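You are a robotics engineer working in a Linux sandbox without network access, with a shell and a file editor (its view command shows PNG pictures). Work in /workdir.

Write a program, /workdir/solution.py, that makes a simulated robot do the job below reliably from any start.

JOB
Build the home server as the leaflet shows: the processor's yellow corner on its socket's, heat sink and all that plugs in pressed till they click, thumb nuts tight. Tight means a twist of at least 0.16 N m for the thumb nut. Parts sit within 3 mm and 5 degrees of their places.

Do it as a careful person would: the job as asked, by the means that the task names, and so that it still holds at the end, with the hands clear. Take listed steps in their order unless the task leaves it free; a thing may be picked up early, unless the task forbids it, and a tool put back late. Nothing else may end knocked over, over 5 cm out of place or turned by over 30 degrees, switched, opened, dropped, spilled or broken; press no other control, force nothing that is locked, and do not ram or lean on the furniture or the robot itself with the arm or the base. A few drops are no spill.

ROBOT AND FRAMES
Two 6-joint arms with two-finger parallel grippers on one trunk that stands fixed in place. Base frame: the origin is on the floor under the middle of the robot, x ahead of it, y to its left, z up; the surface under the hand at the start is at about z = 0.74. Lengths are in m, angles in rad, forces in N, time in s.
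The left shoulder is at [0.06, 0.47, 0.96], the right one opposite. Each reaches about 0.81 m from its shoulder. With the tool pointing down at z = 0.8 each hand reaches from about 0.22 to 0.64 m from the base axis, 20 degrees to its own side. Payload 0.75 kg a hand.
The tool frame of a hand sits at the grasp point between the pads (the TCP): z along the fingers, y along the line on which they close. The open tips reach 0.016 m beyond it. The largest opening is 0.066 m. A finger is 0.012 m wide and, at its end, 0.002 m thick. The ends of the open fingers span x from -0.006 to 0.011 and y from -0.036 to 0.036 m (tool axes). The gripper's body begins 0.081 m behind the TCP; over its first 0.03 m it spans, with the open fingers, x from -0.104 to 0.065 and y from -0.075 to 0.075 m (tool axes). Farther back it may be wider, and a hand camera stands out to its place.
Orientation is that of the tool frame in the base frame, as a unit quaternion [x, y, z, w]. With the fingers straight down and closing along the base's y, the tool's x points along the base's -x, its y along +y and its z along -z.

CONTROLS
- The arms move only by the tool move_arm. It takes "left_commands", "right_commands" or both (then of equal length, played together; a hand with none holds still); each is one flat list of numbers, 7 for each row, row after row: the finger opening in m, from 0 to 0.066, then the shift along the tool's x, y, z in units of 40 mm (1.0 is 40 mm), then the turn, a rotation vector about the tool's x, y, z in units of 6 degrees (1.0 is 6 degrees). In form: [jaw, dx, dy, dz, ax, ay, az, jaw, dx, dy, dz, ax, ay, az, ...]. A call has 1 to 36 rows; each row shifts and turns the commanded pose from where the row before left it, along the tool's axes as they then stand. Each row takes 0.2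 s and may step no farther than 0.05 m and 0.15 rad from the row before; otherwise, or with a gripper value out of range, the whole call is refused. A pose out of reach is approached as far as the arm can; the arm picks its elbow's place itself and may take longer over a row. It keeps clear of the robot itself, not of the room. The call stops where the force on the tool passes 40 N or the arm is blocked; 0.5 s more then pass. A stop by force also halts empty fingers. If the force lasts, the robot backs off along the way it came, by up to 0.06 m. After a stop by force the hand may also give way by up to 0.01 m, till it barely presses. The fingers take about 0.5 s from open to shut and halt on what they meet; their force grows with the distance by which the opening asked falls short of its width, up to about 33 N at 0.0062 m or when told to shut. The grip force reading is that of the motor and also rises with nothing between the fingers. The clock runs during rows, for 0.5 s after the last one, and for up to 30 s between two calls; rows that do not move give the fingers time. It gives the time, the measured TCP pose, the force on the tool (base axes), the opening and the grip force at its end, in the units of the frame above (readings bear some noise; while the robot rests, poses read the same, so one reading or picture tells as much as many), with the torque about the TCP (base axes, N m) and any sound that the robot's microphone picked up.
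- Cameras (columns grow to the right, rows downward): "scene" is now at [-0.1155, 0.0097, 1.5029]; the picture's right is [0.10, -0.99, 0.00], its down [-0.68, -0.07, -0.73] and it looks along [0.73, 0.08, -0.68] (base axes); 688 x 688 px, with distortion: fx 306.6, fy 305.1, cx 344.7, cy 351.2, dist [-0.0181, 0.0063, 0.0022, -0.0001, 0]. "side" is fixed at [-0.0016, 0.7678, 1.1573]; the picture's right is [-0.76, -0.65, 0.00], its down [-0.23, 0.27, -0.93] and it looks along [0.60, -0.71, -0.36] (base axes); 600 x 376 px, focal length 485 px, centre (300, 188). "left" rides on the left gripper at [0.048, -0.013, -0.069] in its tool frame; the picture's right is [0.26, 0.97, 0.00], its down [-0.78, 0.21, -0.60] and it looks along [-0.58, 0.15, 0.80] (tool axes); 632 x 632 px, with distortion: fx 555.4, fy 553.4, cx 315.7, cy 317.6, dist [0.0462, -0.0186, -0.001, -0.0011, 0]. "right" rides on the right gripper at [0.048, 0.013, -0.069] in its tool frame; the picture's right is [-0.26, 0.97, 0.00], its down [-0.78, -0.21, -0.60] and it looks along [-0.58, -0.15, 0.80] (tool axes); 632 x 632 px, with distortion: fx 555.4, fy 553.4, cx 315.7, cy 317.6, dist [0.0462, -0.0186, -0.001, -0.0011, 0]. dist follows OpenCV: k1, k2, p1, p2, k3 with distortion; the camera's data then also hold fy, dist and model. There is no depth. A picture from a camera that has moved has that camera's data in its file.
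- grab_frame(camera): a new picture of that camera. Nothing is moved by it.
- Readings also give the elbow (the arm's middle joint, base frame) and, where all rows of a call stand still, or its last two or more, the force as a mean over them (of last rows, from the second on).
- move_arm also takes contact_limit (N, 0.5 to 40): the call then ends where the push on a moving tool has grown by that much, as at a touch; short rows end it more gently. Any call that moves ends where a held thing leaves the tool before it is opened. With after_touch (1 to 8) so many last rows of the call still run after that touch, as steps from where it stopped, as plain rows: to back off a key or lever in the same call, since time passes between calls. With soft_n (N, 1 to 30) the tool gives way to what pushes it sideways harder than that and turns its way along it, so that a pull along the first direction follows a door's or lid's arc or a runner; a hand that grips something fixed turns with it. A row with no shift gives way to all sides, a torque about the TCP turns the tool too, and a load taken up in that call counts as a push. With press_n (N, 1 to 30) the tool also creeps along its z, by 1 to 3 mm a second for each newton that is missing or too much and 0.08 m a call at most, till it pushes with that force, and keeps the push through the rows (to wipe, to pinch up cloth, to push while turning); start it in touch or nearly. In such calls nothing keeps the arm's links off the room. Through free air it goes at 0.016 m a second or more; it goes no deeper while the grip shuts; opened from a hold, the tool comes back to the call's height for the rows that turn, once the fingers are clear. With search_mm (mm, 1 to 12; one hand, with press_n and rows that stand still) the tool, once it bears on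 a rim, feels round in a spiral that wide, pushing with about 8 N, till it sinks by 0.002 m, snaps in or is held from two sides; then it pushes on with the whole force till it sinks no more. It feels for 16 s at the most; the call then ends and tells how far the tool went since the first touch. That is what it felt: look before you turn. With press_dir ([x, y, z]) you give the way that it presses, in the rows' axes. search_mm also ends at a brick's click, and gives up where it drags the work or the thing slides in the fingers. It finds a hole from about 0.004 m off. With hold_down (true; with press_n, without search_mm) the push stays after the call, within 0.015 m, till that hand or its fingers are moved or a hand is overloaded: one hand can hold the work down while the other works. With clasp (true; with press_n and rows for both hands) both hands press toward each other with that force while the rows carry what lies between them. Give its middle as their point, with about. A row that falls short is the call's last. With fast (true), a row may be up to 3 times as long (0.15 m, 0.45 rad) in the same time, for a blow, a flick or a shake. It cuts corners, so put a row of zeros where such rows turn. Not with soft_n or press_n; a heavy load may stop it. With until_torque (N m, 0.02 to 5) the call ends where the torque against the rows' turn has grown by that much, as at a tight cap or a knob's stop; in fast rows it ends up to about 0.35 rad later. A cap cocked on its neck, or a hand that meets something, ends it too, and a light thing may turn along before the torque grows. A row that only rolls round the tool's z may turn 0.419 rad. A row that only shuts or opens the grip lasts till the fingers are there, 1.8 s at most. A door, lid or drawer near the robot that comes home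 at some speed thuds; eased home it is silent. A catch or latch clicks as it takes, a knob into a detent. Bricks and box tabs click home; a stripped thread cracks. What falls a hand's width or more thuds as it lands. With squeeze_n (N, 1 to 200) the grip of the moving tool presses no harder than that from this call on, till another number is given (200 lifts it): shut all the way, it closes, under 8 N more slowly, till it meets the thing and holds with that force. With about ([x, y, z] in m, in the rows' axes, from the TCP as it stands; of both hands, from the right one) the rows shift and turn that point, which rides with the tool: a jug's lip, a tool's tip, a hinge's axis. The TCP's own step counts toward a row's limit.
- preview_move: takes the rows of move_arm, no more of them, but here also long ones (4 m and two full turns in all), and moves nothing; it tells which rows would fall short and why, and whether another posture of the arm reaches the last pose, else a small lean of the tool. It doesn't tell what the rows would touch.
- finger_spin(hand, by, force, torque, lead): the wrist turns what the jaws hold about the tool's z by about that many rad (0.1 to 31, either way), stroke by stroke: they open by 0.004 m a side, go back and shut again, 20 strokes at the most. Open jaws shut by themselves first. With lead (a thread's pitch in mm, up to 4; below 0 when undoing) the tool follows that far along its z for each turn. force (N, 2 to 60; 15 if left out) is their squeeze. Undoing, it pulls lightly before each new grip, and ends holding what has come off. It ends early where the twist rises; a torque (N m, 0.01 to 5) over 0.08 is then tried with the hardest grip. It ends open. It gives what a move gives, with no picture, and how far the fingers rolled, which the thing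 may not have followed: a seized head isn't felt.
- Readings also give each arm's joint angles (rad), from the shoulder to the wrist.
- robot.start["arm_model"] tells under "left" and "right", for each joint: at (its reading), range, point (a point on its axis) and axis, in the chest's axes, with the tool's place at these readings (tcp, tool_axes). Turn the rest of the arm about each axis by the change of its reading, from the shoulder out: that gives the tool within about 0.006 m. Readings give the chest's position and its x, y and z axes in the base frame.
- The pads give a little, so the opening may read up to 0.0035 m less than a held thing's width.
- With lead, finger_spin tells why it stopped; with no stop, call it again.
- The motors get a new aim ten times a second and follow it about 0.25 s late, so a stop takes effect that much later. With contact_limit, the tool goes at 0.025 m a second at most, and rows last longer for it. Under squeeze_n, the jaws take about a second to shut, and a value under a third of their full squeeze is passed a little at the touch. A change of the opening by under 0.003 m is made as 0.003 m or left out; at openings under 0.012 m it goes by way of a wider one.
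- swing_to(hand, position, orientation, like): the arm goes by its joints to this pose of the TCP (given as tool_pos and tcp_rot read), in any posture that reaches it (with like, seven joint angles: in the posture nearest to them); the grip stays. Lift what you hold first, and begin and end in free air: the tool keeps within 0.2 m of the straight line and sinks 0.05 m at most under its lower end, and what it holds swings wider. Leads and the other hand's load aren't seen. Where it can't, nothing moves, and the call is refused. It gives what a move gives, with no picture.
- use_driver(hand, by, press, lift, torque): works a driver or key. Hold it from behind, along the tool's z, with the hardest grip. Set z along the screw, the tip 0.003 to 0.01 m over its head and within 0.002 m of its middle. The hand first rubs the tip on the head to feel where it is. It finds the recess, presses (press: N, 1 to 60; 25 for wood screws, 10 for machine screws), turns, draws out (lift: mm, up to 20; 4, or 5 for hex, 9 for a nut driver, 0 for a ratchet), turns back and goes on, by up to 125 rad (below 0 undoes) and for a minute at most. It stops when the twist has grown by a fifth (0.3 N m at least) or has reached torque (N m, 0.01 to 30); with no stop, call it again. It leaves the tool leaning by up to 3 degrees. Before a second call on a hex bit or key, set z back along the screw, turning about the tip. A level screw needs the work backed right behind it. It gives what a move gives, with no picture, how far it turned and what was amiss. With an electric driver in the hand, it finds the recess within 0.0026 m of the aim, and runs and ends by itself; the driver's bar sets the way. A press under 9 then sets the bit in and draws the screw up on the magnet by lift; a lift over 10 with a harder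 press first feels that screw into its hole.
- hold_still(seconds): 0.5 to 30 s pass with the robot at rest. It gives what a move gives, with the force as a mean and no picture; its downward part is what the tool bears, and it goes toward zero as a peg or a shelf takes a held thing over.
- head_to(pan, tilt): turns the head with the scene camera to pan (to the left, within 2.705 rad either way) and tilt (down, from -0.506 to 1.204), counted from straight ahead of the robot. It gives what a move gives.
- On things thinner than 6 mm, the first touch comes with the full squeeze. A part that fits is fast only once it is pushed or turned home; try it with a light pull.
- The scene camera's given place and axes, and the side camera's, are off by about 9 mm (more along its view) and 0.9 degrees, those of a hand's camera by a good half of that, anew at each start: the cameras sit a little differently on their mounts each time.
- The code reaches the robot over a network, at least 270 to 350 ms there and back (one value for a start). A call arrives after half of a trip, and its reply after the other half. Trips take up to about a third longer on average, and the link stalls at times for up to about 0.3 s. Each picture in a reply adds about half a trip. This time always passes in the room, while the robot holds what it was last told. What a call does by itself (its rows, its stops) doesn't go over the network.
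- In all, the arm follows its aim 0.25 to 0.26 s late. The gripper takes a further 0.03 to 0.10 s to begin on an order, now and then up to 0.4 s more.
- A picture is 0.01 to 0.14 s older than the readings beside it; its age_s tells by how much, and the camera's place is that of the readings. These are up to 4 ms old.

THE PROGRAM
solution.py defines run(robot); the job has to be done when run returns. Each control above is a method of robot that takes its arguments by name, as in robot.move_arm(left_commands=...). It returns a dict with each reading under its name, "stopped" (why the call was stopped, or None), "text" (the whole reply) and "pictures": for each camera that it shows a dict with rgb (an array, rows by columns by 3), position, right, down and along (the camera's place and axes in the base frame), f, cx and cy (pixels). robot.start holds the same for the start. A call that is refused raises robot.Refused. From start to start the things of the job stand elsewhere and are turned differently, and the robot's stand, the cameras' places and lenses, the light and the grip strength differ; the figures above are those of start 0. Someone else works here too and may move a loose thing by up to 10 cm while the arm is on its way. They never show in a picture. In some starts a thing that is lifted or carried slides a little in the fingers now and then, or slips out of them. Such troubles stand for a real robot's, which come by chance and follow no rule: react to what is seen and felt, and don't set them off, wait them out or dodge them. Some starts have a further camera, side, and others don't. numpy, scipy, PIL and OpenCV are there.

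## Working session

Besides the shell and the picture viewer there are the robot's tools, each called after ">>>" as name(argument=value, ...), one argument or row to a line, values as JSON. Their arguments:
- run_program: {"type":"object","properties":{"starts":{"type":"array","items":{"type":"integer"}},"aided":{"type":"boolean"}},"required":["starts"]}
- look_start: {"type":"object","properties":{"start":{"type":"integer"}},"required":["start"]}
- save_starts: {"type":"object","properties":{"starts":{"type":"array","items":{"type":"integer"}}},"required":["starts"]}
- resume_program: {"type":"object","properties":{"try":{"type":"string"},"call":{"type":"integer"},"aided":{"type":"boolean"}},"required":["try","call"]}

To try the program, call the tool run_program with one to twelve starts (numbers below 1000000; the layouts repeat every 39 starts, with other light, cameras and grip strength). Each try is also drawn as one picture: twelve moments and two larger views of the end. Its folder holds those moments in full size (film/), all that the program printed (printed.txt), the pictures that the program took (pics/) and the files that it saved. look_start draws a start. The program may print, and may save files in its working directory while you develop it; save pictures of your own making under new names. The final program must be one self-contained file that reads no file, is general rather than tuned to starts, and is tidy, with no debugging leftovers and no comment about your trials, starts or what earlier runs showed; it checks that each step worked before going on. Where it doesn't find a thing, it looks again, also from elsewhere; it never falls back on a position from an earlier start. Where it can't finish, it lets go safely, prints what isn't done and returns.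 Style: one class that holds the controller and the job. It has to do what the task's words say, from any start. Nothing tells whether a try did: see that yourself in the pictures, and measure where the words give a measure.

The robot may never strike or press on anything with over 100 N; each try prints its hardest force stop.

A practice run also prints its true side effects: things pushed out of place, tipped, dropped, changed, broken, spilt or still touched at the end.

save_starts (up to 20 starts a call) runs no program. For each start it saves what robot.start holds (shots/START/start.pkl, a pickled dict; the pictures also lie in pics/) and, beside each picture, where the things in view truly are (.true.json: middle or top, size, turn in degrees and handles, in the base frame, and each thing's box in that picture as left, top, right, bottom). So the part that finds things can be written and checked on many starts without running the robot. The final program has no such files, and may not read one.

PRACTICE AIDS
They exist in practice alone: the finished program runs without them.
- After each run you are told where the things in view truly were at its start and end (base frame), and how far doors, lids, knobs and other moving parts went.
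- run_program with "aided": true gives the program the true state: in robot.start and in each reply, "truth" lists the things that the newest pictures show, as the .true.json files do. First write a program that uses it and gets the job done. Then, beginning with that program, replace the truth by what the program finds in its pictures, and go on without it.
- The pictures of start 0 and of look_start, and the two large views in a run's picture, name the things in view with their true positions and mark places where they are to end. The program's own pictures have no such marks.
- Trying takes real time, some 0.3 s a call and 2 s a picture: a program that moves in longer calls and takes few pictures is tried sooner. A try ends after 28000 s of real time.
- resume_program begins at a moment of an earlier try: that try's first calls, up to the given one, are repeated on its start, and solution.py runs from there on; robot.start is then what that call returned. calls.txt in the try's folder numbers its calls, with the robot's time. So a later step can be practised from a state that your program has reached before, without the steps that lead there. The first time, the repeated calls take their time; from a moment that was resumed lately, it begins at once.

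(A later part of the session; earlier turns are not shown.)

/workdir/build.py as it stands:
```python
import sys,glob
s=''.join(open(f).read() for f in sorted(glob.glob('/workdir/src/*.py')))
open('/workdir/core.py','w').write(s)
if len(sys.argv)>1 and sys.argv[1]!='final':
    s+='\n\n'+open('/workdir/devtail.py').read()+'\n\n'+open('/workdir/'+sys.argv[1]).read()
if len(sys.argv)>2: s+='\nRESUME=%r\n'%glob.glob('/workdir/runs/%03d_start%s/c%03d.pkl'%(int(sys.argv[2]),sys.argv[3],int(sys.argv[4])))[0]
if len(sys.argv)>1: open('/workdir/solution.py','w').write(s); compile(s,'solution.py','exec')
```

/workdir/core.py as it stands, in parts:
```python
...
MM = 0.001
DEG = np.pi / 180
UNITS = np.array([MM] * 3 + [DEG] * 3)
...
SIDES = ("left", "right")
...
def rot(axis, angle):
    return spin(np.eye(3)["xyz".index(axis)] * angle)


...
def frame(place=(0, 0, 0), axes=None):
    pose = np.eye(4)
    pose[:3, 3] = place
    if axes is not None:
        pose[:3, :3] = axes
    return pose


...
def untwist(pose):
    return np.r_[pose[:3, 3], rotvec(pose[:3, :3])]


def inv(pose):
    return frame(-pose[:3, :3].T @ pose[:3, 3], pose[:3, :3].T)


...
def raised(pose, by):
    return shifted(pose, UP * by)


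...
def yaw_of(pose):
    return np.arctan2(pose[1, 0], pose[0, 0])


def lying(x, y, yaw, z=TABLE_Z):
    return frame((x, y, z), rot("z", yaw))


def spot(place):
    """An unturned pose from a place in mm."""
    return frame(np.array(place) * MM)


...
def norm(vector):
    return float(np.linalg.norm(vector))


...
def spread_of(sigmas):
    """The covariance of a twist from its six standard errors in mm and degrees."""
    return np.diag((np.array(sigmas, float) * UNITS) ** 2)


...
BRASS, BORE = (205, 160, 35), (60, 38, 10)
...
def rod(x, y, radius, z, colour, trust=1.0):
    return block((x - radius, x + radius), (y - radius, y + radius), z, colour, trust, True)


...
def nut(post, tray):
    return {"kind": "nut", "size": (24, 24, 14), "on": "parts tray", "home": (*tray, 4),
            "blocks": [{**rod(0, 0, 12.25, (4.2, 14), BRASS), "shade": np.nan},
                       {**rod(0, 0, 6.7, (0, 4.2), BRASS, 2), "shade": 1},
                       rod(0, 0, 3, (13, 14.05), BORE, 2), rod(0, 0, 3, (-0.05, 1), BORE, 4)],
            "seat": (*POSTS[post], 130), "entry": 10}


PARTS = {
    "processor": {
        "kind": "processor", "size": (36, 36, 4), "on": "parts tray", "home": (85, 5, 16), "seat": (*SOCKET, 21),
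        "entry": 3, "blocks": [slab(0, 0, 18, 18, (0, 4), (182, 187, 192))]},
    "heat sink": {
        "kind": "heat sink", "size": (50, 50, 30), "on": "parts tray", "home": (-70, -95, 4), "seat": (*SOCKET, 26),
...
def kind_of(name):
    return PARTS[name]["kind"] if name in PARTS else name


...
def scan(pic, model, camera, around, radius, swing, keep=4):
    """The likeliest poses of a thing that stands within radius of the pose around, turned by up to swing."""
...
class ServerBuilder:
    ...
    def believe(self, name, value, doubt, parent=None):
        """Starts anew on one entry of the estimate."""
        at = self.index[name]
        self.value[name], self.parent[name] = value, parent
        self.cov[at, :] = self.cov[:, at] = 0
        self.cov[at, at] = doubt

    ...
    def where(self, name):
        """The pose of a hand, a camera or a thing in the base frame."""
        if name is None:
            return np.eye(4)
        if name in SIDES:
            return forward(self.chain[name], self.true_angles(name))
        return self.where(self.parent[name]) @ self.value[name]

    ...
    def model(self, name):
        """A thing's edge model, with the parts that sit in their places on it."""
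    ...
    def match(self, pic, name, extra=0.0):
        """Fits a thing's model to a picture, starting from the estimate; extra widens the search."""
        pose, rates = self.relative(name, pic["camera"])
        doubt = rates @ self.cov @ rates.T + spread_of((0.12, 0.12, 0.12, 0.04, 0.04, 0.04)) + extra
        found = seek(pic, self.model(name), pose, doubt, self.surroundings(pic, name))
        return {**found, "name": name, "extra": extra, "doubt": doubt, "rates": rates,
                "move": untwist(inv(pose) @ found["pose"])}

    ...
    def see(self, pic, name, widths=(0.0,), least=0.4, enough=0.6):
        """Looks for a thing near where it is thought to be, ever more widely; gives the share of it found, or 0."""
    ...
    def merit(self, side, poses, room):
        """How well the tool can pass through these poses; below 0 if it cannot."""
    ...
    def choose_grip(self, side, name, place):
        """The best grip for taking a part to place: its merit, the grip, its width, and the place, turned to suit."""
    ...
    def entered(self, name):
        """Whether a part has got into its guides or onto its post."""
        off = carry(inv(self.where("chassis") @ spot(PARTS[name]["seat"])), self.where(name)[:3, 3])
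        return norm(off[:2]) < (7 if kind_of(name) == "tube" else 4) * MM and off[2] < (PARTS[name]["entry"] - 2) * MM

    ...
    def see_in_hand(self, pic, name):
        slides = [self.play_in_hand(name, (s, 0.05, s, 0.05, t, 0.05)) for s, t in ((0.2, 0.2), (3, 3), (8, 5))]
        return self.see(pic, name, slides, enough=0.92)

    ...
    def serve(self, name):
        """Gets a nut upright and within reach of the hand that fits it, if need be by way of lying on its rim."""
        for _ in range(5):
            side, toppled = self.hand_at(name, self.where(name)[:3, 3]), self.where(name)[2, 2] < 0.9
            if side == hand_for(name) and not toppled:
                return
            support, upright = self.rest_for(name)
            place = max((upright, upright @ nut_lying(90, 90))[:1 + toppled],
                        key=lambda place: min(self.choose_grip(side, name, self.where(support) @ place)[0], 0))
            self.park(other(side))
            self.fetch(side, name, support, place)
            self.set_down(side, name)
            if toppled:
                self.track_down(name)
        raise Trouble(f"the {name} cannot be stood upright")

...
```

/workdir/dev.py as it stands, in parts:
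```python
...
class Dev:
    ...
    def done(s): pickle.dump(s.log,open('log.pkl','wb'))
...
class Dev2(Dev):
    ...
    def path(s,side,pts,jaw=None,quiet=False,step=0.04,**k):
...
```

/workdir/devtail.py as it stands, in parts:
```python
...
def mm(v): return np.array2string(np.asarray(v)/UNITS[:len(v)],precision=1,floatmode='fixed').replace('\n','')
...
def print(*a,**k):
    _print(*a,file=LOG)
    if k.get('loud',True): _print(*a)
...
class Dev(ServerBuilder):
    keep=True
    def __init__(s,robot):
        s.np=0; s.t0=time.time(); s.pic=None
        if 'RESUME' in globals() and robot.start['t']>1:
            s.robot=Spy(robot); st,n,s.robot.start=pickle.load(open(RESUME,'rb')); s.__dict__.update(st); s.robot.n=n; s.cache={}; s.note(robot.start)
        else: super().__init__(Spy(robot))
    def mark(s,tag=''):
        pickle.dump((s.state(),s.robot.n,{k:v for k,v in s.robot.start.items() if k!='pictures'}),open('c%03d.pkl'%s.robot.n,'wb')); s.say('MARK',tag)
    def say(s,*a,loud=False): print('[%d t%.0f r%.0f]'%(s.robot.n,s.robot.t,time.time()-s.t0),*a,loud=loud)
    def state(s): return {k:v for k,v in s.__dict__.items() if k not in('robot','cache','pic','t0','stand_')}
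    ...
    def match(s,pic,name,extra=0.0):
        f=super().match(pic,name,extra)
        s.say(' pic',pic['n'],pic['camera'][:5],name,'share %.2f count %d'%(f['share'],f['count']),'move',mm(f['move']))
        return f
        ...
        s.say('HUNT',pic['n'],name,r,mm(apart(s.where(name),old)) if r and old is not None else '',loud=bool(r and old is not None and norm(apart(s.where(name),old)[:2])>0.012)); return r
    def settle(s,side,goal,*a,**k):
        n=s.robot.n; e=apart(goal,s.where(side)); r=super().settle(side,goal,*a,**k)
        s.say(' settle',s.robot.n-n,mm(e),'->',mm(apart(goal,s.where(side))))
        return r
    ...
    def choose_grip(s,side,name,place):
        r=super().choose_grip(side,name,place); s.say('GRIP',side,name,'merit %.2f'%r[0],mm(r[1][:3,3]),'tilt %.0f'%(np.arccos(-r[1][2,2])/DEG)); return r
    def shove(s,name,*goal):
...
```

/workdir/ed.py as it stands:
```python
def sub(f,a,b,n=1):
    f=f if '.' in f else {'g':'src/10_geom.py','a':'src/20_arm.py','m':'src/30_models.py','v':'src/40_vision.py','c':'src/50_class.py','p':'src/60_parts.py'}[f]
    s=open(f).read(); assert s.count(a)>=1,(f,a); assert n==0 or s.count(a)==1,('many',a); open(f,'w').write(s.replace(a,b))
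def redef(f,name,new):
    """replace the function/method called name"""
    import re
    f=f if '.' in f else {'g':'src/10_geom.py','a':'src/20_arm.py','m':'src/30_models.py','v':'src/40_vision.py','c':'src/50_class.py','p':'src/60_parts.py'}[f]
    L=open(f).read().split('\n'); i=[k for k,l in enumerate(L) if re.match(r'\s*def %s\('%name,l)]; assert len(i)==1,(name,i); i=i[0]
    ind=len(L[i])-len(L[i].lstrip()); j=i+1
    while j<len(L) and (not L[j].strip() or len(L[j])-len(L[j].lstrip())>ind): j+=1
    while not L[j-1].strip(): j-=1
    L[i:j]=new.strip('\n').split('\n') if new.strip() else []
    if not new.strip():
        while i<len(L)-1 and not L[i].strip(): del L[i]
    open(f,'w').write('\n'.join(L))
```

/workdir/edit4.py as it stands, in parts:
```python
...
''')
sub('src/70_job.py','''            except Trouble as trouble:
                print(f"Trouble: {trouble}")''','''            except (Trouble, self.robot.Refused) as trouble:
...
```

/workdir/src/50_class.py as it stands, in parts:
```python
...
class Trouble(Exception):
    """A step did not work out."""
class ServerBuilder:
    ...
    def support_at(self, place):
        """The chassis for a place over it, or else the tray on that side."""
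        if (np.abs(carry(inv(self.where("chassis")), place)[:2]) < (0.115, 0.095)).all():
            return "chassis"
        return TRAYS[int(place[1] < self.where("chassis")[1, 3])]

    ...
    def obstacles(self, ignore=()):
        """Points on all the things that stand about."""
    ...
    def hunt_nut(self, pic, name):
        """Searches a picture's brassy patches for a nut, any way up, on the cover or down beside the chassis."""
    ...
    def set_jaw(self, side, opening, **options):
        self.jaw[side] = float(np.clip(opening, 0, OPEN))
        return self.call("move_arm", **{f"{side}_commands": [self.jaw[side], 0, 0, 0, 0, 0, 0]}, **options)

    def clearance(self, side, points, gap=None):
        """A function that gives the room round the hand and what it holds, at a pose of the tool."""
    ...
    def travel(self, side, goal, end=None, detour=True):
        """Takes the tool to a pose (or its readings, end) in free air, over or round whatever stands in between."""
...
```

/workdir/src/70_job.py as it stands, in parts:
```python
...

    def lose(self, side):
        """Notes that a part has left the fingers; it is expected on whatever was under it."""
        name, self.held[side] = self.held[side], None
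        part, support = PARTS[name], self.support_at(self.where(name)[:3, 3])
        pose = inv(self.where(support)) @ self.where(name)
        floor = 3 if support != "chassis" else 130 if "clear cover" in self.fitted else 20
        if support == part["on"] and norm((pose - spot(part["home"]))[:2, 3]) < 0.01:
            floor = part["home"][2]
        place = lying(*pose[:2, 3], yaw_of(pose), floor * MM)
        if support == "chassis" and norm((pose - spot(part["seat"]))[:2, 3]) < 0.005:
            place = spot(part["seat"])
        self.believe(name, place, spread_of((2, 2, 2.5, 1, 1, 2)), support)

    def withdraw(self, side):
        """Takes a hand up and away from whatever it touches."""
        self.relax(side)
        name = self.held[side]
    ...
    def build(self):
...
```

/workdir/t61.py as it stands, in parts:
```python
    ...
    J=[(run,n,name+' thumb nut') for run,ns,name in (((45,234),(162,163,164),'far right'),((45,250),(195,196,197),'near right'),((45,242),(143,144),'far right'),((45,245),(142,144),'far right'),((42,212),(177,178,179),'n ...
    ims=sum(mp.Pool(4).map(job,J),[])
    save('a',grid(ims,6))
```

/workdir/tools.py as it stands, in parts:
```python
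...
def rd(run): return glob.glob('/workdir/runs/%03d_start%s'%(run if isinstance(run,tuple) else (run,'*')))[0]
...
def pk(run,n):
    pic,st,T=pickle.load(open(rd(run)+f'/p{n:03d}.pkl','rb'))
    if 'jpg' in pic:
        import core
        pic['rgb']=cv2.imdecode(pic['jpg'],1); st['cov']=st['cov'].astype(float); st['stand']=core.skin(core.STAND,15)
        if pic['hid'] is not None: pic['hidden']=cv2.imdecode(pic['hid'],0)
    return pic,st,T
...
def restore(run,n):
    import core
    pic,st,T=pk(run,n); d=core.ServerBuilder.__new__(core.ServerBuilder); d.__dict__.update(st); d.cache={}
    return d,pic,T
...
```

```bash
cd /workdir && python3 - <<'E'
from ed import *
S,J='src/55_stage.py','src/70_job.py'
sub(J,'self.where(support) @ place)[0], 0))','self.where(support) @ place)[0], -1.5))')
E
python3 build.py; cat > t64.py <<'E'
from tools import *
import re,core
from core import *
rows={}
for dd in sorted(glob.glob('runs/04[35]_*'))[::2]:
    run=(int(dd[5:8]),dd.split('start')[1]); t=open(dd+'/dev.txt').read(); done=set()
    for m in re.finditer(r'pic (\d+) (\w+) +(\w+ \w+ thumb nut) share ([\d.]+)',t):
        n,name=int(m.group(1)),m.group(3)
        if n in done: continue
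        done.add(n); old=max(float(x) for x in re.findall(r'pic %d \w+ +%s share ([\d.]+)'%(n,name),t))
        if old<0.3: continue
        d,pic,T=restore(run,n); sup=d.parent[name]; held=sup in SIDES
        d.see(pic,'chassis' if held else sup,[spread_of((1.5,1.5,0,0,0,0.4))],0.33)
        if held: s=d.see_in_hand(pic,name); k='held'
        elif d.entered(name): s=d.see(pic,name,(0.0,spread_of((2,2,3,3,3,3))),0.2); k='post'
        else: s=d.see(pic,name,[spread_of((s,s,0,0,0,s)) for s in (0.3,3)],0.2); k=sup
        st=pk(run,n+1)[1] if os.path.exists(rd(run)+'/p%03d.pkl'%(n+1)) else None
        dv=untwist(inv(st['value'][name])@d.value[name])[:3]*1e3 if held and st and st['parent'][name]==sup else np.zeros(3)
        rows.setdefault(k,[]).append((old,s,*dv))
for k,v in rows.items(): print(k,len(v),'\n',np.round(np.percentile(v,[0,5,50,95,100],axis=0),2).T)
E
python3 t64.py
```

```text
parts tray 53 
 [[0.3  0.31 0.63 0.81 0.83]
 [0.25 0.27 0.53 0.71 0.75]
 [0.   0.   0.   0.   0.  ]
 [0.   0.   0.   0.   0.  ]
 [0.   0.   0.   0.   0.  ]]
held 119 
 [[ 0.61  0.66  0.8   0.9   0.93]
 [ 0.41  0.45  0.56  0.67  0.75]
 [-0.25 -0.11  0.    0.14  0.86]
 [-0.57 -0.18  0.    0.08  0.16]
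 [-1.61 -0.22  0.    0.55  1.84]]
chassis 21 
 [[0.86 0.89 0.92 0.96 0.96]
 [0.68 0.69 0.87 0.95 0.95]
 [0.   0.   0.   0.   0.  ]
 [0.   0.   0.   0.   0.  ]
 [0.   0.   0.   0.   0.  ]]
post 47 
 [[0.31 0.32 0.68 0.84 0.87]
 [0.   0.   0.7  0.83 0.85]
 [0.   0.   0.   0.   0.  ]
 [0.   0.   0.   0.   0.  ]
 [0.   0.   0.   0.   0.  ]]
```

```bash
cd /workdir && cat > t65.py <<'E'
from tools import *
import core,time
from core import *
name='red drive'; ims=[]
for n in (96,97,98,99):
    d,pic,T=restore((45,239),n); d.see(pic,'chassis',[spread_of((1,1,0,0,0,.3))],0.3)
    off=inv(d.where('chassis'))@d.where(name); print('expected',np.round(off[:3,3]*1e3))
    d.believe(name,lying(*off[:2,3],yaw_of(off),0.02),spread_of((2,2,2.5,1,1,2)),'chassis')
    poses,step=scan(pic,d.model(name),inv(d.where(pic['camera'])),d.where(name),0.14,np.pi,8)
    for pose in poses:
        d.believe(name,inv(d.where('chassis'))@pose,spread_of((8,8,12,9,9,4)),'chassis'); f=d.match(pic,name); W=inv(d.where('chassis'))@d.where(pic['camera'])@f['pose']
        print(n,np.round((inv(d.where('chassis'))@pose)[:3,3]*1e3),'%.2f'%f['share'],np.round(untwist(W)/UNITS))
E
python3 t65.py
```

```text
expected [-59.  62.   3.]
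96 [-37. 166.  20.] 0.00 [-33. 165.  19.   1.   1.  70.]
96 [-108.  114.   20.] 0.97 [-108.  114.   20.    0.   -0. -170.]
96 [-22. 161.  20.] 0.11 [-23. 160.  19.   0.   1.  95.]
96 [-22. 161.  20.] 0.11 [-23. 160.  18.  -1.   0. -85.]
96 [-35. 161.  20.] 0.00 [ -35.  161.   20.    0.   -0. -125.]
96 [-140.  123.   20.] 0.00 [-157.  124.   36.    5.   -6. -104.]
96 [-103.   89.   20.] 0.16 [-101.   88.   13.    3.   -3. -169.]
96 [-128.   99.   20.] 0.26 [-129.  101.   24.   -1.   -2. -129.]
expected [-59.  63.   3.]
97 [-108.  170.   20.] 0.00 [-106.  177.   27.    6.   27. -169.]
97 [-93. 135.  20.] 0.04 [-98. 137.  22.  -0.   1. 165.]
97 [-104.  194.   20.] 0.00 [-104.  194.   20.    0.   -0. -144.]
97 [-108.  189.   20.] 0.00 [-108.  189.   20.   -0.   -0.   45.]
97 [-93. 126.  20.] 0.04 [-93. 127.  22.   1.   0. 164.]
97 [-106.  177.   20.] 0.00 [-106.  177.   20.    0.    0. -174.]
97 [-103.  104.   20.] 0.31 [-102.  105.   22.   -2.   -0.    1.]
97 [-82. 189.  20.] 0.00 [-82. 189.  20.   0.   0. 160.]
expected [-58.  63.   3.]
98 [-190.  106.   20.] 0.00 [-190.  106.   20.    0.   -0.   36.]
98 [-190.  106.   20.] 0.00 [-190.  106.   20.    0.    0. -144.]
98 [ 12. 170.  20.] 0.00 [ 12. 170.  20.   0.   0.  -4.]
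98 [-180.  101.   20.] 0.00 [-180.  101.   20.    0.    0. -140.]
98 [-180.  101.   20.] 0.00 [-180.  101.   20.    0.   -0.   40.]
98 [-190.   79.   20.] 0.00 [-190.   76.   23.   -4.    1.   98.]
98 [-166.   86.   20.] 0.00 [-171.   89.   29.  -23.   -5.   53.]
98 [ 29. 151.  20.] 0.00 [ 29. 151.  20.  -0.   0. -34.]
expected [-57.  62.   3.]
99 [ 20. 166.  20.] 0.00 [ 20. 166.  20.   0.   0. -45.]
99 [ 10. 159.  20.] 0.00 [ 15. 160.  37.  -3.   5. 158.]
99 [ 15. 161.  20.] 0.00 [ 15. 161.  20.   0.  -0. 135.]
99 [ 20. 171.  20.] 0.00 [  9. 158.  22.   5.  22. 141.]
99 [ 15. 161.  20.] 0.00 [ 25. 164.  23.  -4.  -7. -17.]
99 [-19. 122.  20.] 0.15 [-10. 105.  34.  -8.   5. -72.]
99 [-29. 119.  20.] 0.10 [-27. 120.  34.  -3.  13. -69.]
99 [-4. 73. 20.] 0.41 [ -2.  72.  21.   2. -14.   2.]
```

```bash
cd /workdir && python3 - <<'E'
from ed import *
sub('m','rod(0, 0, 3, (13, 14.05), BORE, 2), rod(0, 0, 3, (-0.05, 1), BORE, 4)','rod(0, 0, 3.3, (13, 14.05), BORE), rod(0, 0, 3, (-0.05, 1), BORE, 3)')
E
python3 build.py; python3 t64.py; sed -i 's/mp.Pool(4)/mp.Pool(2)/' t61.py; OMP_NUM_THREADS=1 python3 t61.py | sort | cut -c1-120
```

```text
parts tray 53 
 [[0.3  0.31 0.63 0.81 0.83]
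 [0.26 0.29 0.58 0.76 0.8 ]
 [0.   0.   0.   0.   0.  ]
 [0.   0.   0.   0.   0.  ]
 [0.   0.   0.   0.   0.  ]]
held 119 
 [[ 0.61  0.66  0.8   0.9   0.93]
 [ 0.53  0.62  0.77  0.88  0.92]
 [-0.03 -0.01  0.    0.02  0.62]
 [-0.39 -0.06  0.    0.02  0.09]
 [-1.14 -0.09  0.    0.04  0.21]]
chassis 21 
 [[0.86 0.89 0.92 0.96 0.96]
 [0.85 0.87 0.91 0.94 0.96]
 [0.   0.   0.   0.   0.  ]
 [0.   0.   0.   0.   0.  ]
 [0.   0.   0.   0.   0.  ]]
post 47 
 [[0.31 0.32 0.68 0.84 0.87]
 [0.   0.   0.67 0.82 0.83]
 [0.   0.   0.   0.   0.  ]
 [0.   0.   0.   0.   0.  ]
 [0.   0.   0.   0.   0.  ]]
(40, 156) 146 True 5s 0.73 L0.77 t89 h-15 (639 -82 749) | 0.63 L0.78 t137 h130 (637 -82 751) | 0.61 L0.68 t143 h-66 (636
(40, 156) 147 False 5s 0.64 L0.70 t79 h-22 (640 -84 751) | 0.56 L0.71 t112 h144 (636 -81 753) | 0.56 L0.69 t90 h170 (637
(40, 156) 148 True 5s 0.79 L0.80 t87 h-12 (638 -81 750) | 0.66 L0.72 t134 h-64 (636 -81 751) | 0.64 L0.78 t93 h170 (634 
(42, 212) 177 True 4s 0.90 L0.96 t145 h179 (306 224 755) | 0.76 L0.95 t36 h-1 (305 225 757) | 0.65 L0.91 t123 h-16 (305 
(42, 212) 178 True 8s 0.92 L0.99 t145 h-179 (307 226 753) | 0.66 L0.93 t110 h9 (305 225 756) | 0.63 L0.88 t90 h-160 (307
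(42, 212) 179 True 7s 0.90 L0.92 t144 h-180 (305 224 755) | 0.76 L0.91 t36 h0 (305 224 756) | 0.65 L0.86 t45 h75 (305 22
(45, 234) 162 False 9s 0.72 L0.87 t92 h-133 (371 264 757) | 0.55 L0.68 t65 h-129 (375 267 753) | 0.55 L0.78 t90 h-104 (3
(45, 234) 163 True 12s 0.85 L0.99 t90 h-133 (373 264 753) | 0.71 L0.97 t145 h-125 (374 265 751) | 0.70 L0.96 t90 h45 (37
(45, 234) 164 True 14s 0.83 L0.94 t89 h-134 (372 260 752) | 0.67 L0.84 t90 h46 (372 261 753) | 0.64 L0.87 t131 h26 (372 
(45, 242) 143 False 0s 
(45, 242) 144 True 7s 0.91 L0.97 t180 h20 (437 -190 749) | 0.78 L0.99 t30 h128 (435 -188 757) | 0.77 L0.96 t0 h-81 (436 
(45, 245) 142 True 4s 0.73 L0.74 t90 h101 (568 -138 750) | 0.55 L0.62 t73 h-67 (565 -143 752) | 0.50 L0.55 t66 h115 (568
(45, 245) 144 False 4s 0.57 L0.59 t74 h-90 (567 -145 754) | 0.55 L0.68 t122 h81 (566 -138 753) | 0.52 L0.73 t110 h129 (5
(45, 250) 195 True 6s 0.82 L0.94 t90 h16 (416 196 754) | 0.68 L0.91 t47 h28 (415 196 755) | 0.68 L0.91 t90 h-165 (416 19
(45, 250) 196 True 6s 0.84 L0.93 t90 h14 (414 196 758) | 0.78 L0.91 t91 h-165 (416 198 754) | 0.70 L0.93 t53 h-168 (416 
(45, 250) 197 True 10s 0.84 L0.90 t90 h15 (414 195 755) | 0.60 L0.69 t90 h-165 (414 195 755) | 0.52 L0.69 t90 h-24 (416 
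```

```bash
cd /workdir && cat > t65.py <<'E'
from tools import *
import core,time
from core import *
name='red drive'; ims=[]
for n in (96,97,98,99):
    d,pic,T=restore((45,239),n); d.see(pic,'chassis',[spread_of((1,1,0,0,0,.3))],0.3)
    off=inv(d.where('chassis'))@d.where(name)
    d.believe(name,lying(*off[:2,3],yaw_of(off),0.02),spread_of((10,10,10,10,10,6)),'chassis')
    s=d.see(pic,name,[spread_of((s,s,0,0,0,s/2)) for s in (0.5,6)],0.1)
    m=d.choose_grip('left',name,d.where('chassis')@spot(PARTS[name]['seat']))
    print(n,'%.2f'%s,np.round(untwist(d.value[name])/UNITS),'merit %.1f'%m[0],np.round(m[1][:3,3]*1e3))
E
python3 t65.py
```

```text
96 0.15 [-43.  53.  19.  12.  11.   2.] merit -2.2 [ 0.  9. 99.]
97 0.31 [-71.  52.  38.  -6.  23.  -3.] merit -2.4 [-0.  1. 99.]
98 0.39 [-46.  56.   7.  -9.   6.  -6.] merit -2.8 [ 0.  2. 99.]
99 0.61 [-67.  54.  14.  -7.  23.   4.] merit -3.1 [-0.  1. 98.]
```

```bash
cd /workdir && cat > e14.py <<'E'
DROPPED=set(); RNG=np.random.default_rng(int(time.time()*1000)%100000)
class Dev(Dev):
    def fetch(s,side,name,support,place):
        super().fetch(side,name,support,place)
        if kind_of(name)=='nut' and name not in DROPPED and side=='left':
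            DROPPED.add(name); tool=s.where(side)
            for _ in range(20):
                h,t=RNG.uniform(0.02,0.09),RNG.uniform(-50,50)*DEG
                goal=raised(tool,h)@frame(axes=rot('y',t))
                if s.merit(side,[goal],s.clearance(side,s.obstacles()))>1: s.travel(side,goal); break
            s.set_jaw(side,0.04); s.set_jaw(side,0)
            raise Trouble('dropped on purpose %.0f %.0f'%(h*1e3,t/DEG))
def experiment(d): d.build()
E
python3 - <<'E'
from ed import *
sub('devtail.py','''    def settle(s,''','''    def hunt_nut(s,pic,name):
        s.pic=pic; s.quiet=True; r=super().hunt_nut(pic,name); s.quiet=False; W=s.where(name)
        s.say('NUT',pic['n'],name,r,s.parent[name],mm(W[:3,3]),'tilt %.0f head %.0f'%(np.arccos(np.clip(W[2,2],-1,1))/DEG,np.arctan2(W[1,2],W[0,2])/DEG)); return r
    def settle(s,''')
sub('devtail.py','''        s.say(' pic',pic['n']''','''        if not s.quiet: s.say(' pic',pic['n']''')
sub('devtail.py','    keep=True\n','    keep=True; quiet=False\n')
sub('devtail.py',"""'tilt %.0f'%(np.arccos(-r[1][2,2])/DEG)); return r""","""'tilt %.0f'%(np.arccos(-r[1][2,2])/DEG),'take %.0f put %.0f'%tuple(np.arccos(np.clip(-(T@r[1])[2,2],-1,1))/DEG for T in (s.where(name),r[3]))); return r""")
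J='src/70_job.py'
redef(J,'lose','''
    def lose(self, side):
        """Notes that a part has left the fingers; it is expected on whatever was under it."""
        name, self.held[side] = self.held[side], None
        part, support = PARTS[name], self.support_at(self.where(name)[:3, 3])
        pose, doubt = inv(self.where(support)) @ self.where(name), (2, 2, 2.5, 1, 1, 2)
        if support != "chassis":
            at_home = support == part["on"] and norm((pose - spot(part["home"]))[:2, 3]) < 0.01
            place = lying(*pose[:2, 3], yaw_of(pose), part["home"][2] * MM if at_home else 0.003)
        elif norm((pose - spot(part["seat"]))[:2, 3]) < 0.005:
            place = spot(part["seat"])
        else:
            place = lying(*pose[:2, 3], yaw_of(pose), 0.13 if "clear cover" in self.fitted else 0.02)
            doubt = (6, 6, 7, 6, 6, 5)
        self.believe(name, place, spread_of(doubt), support)
''')
E
python3 build.py e14.py
```

```text
(no output)
```

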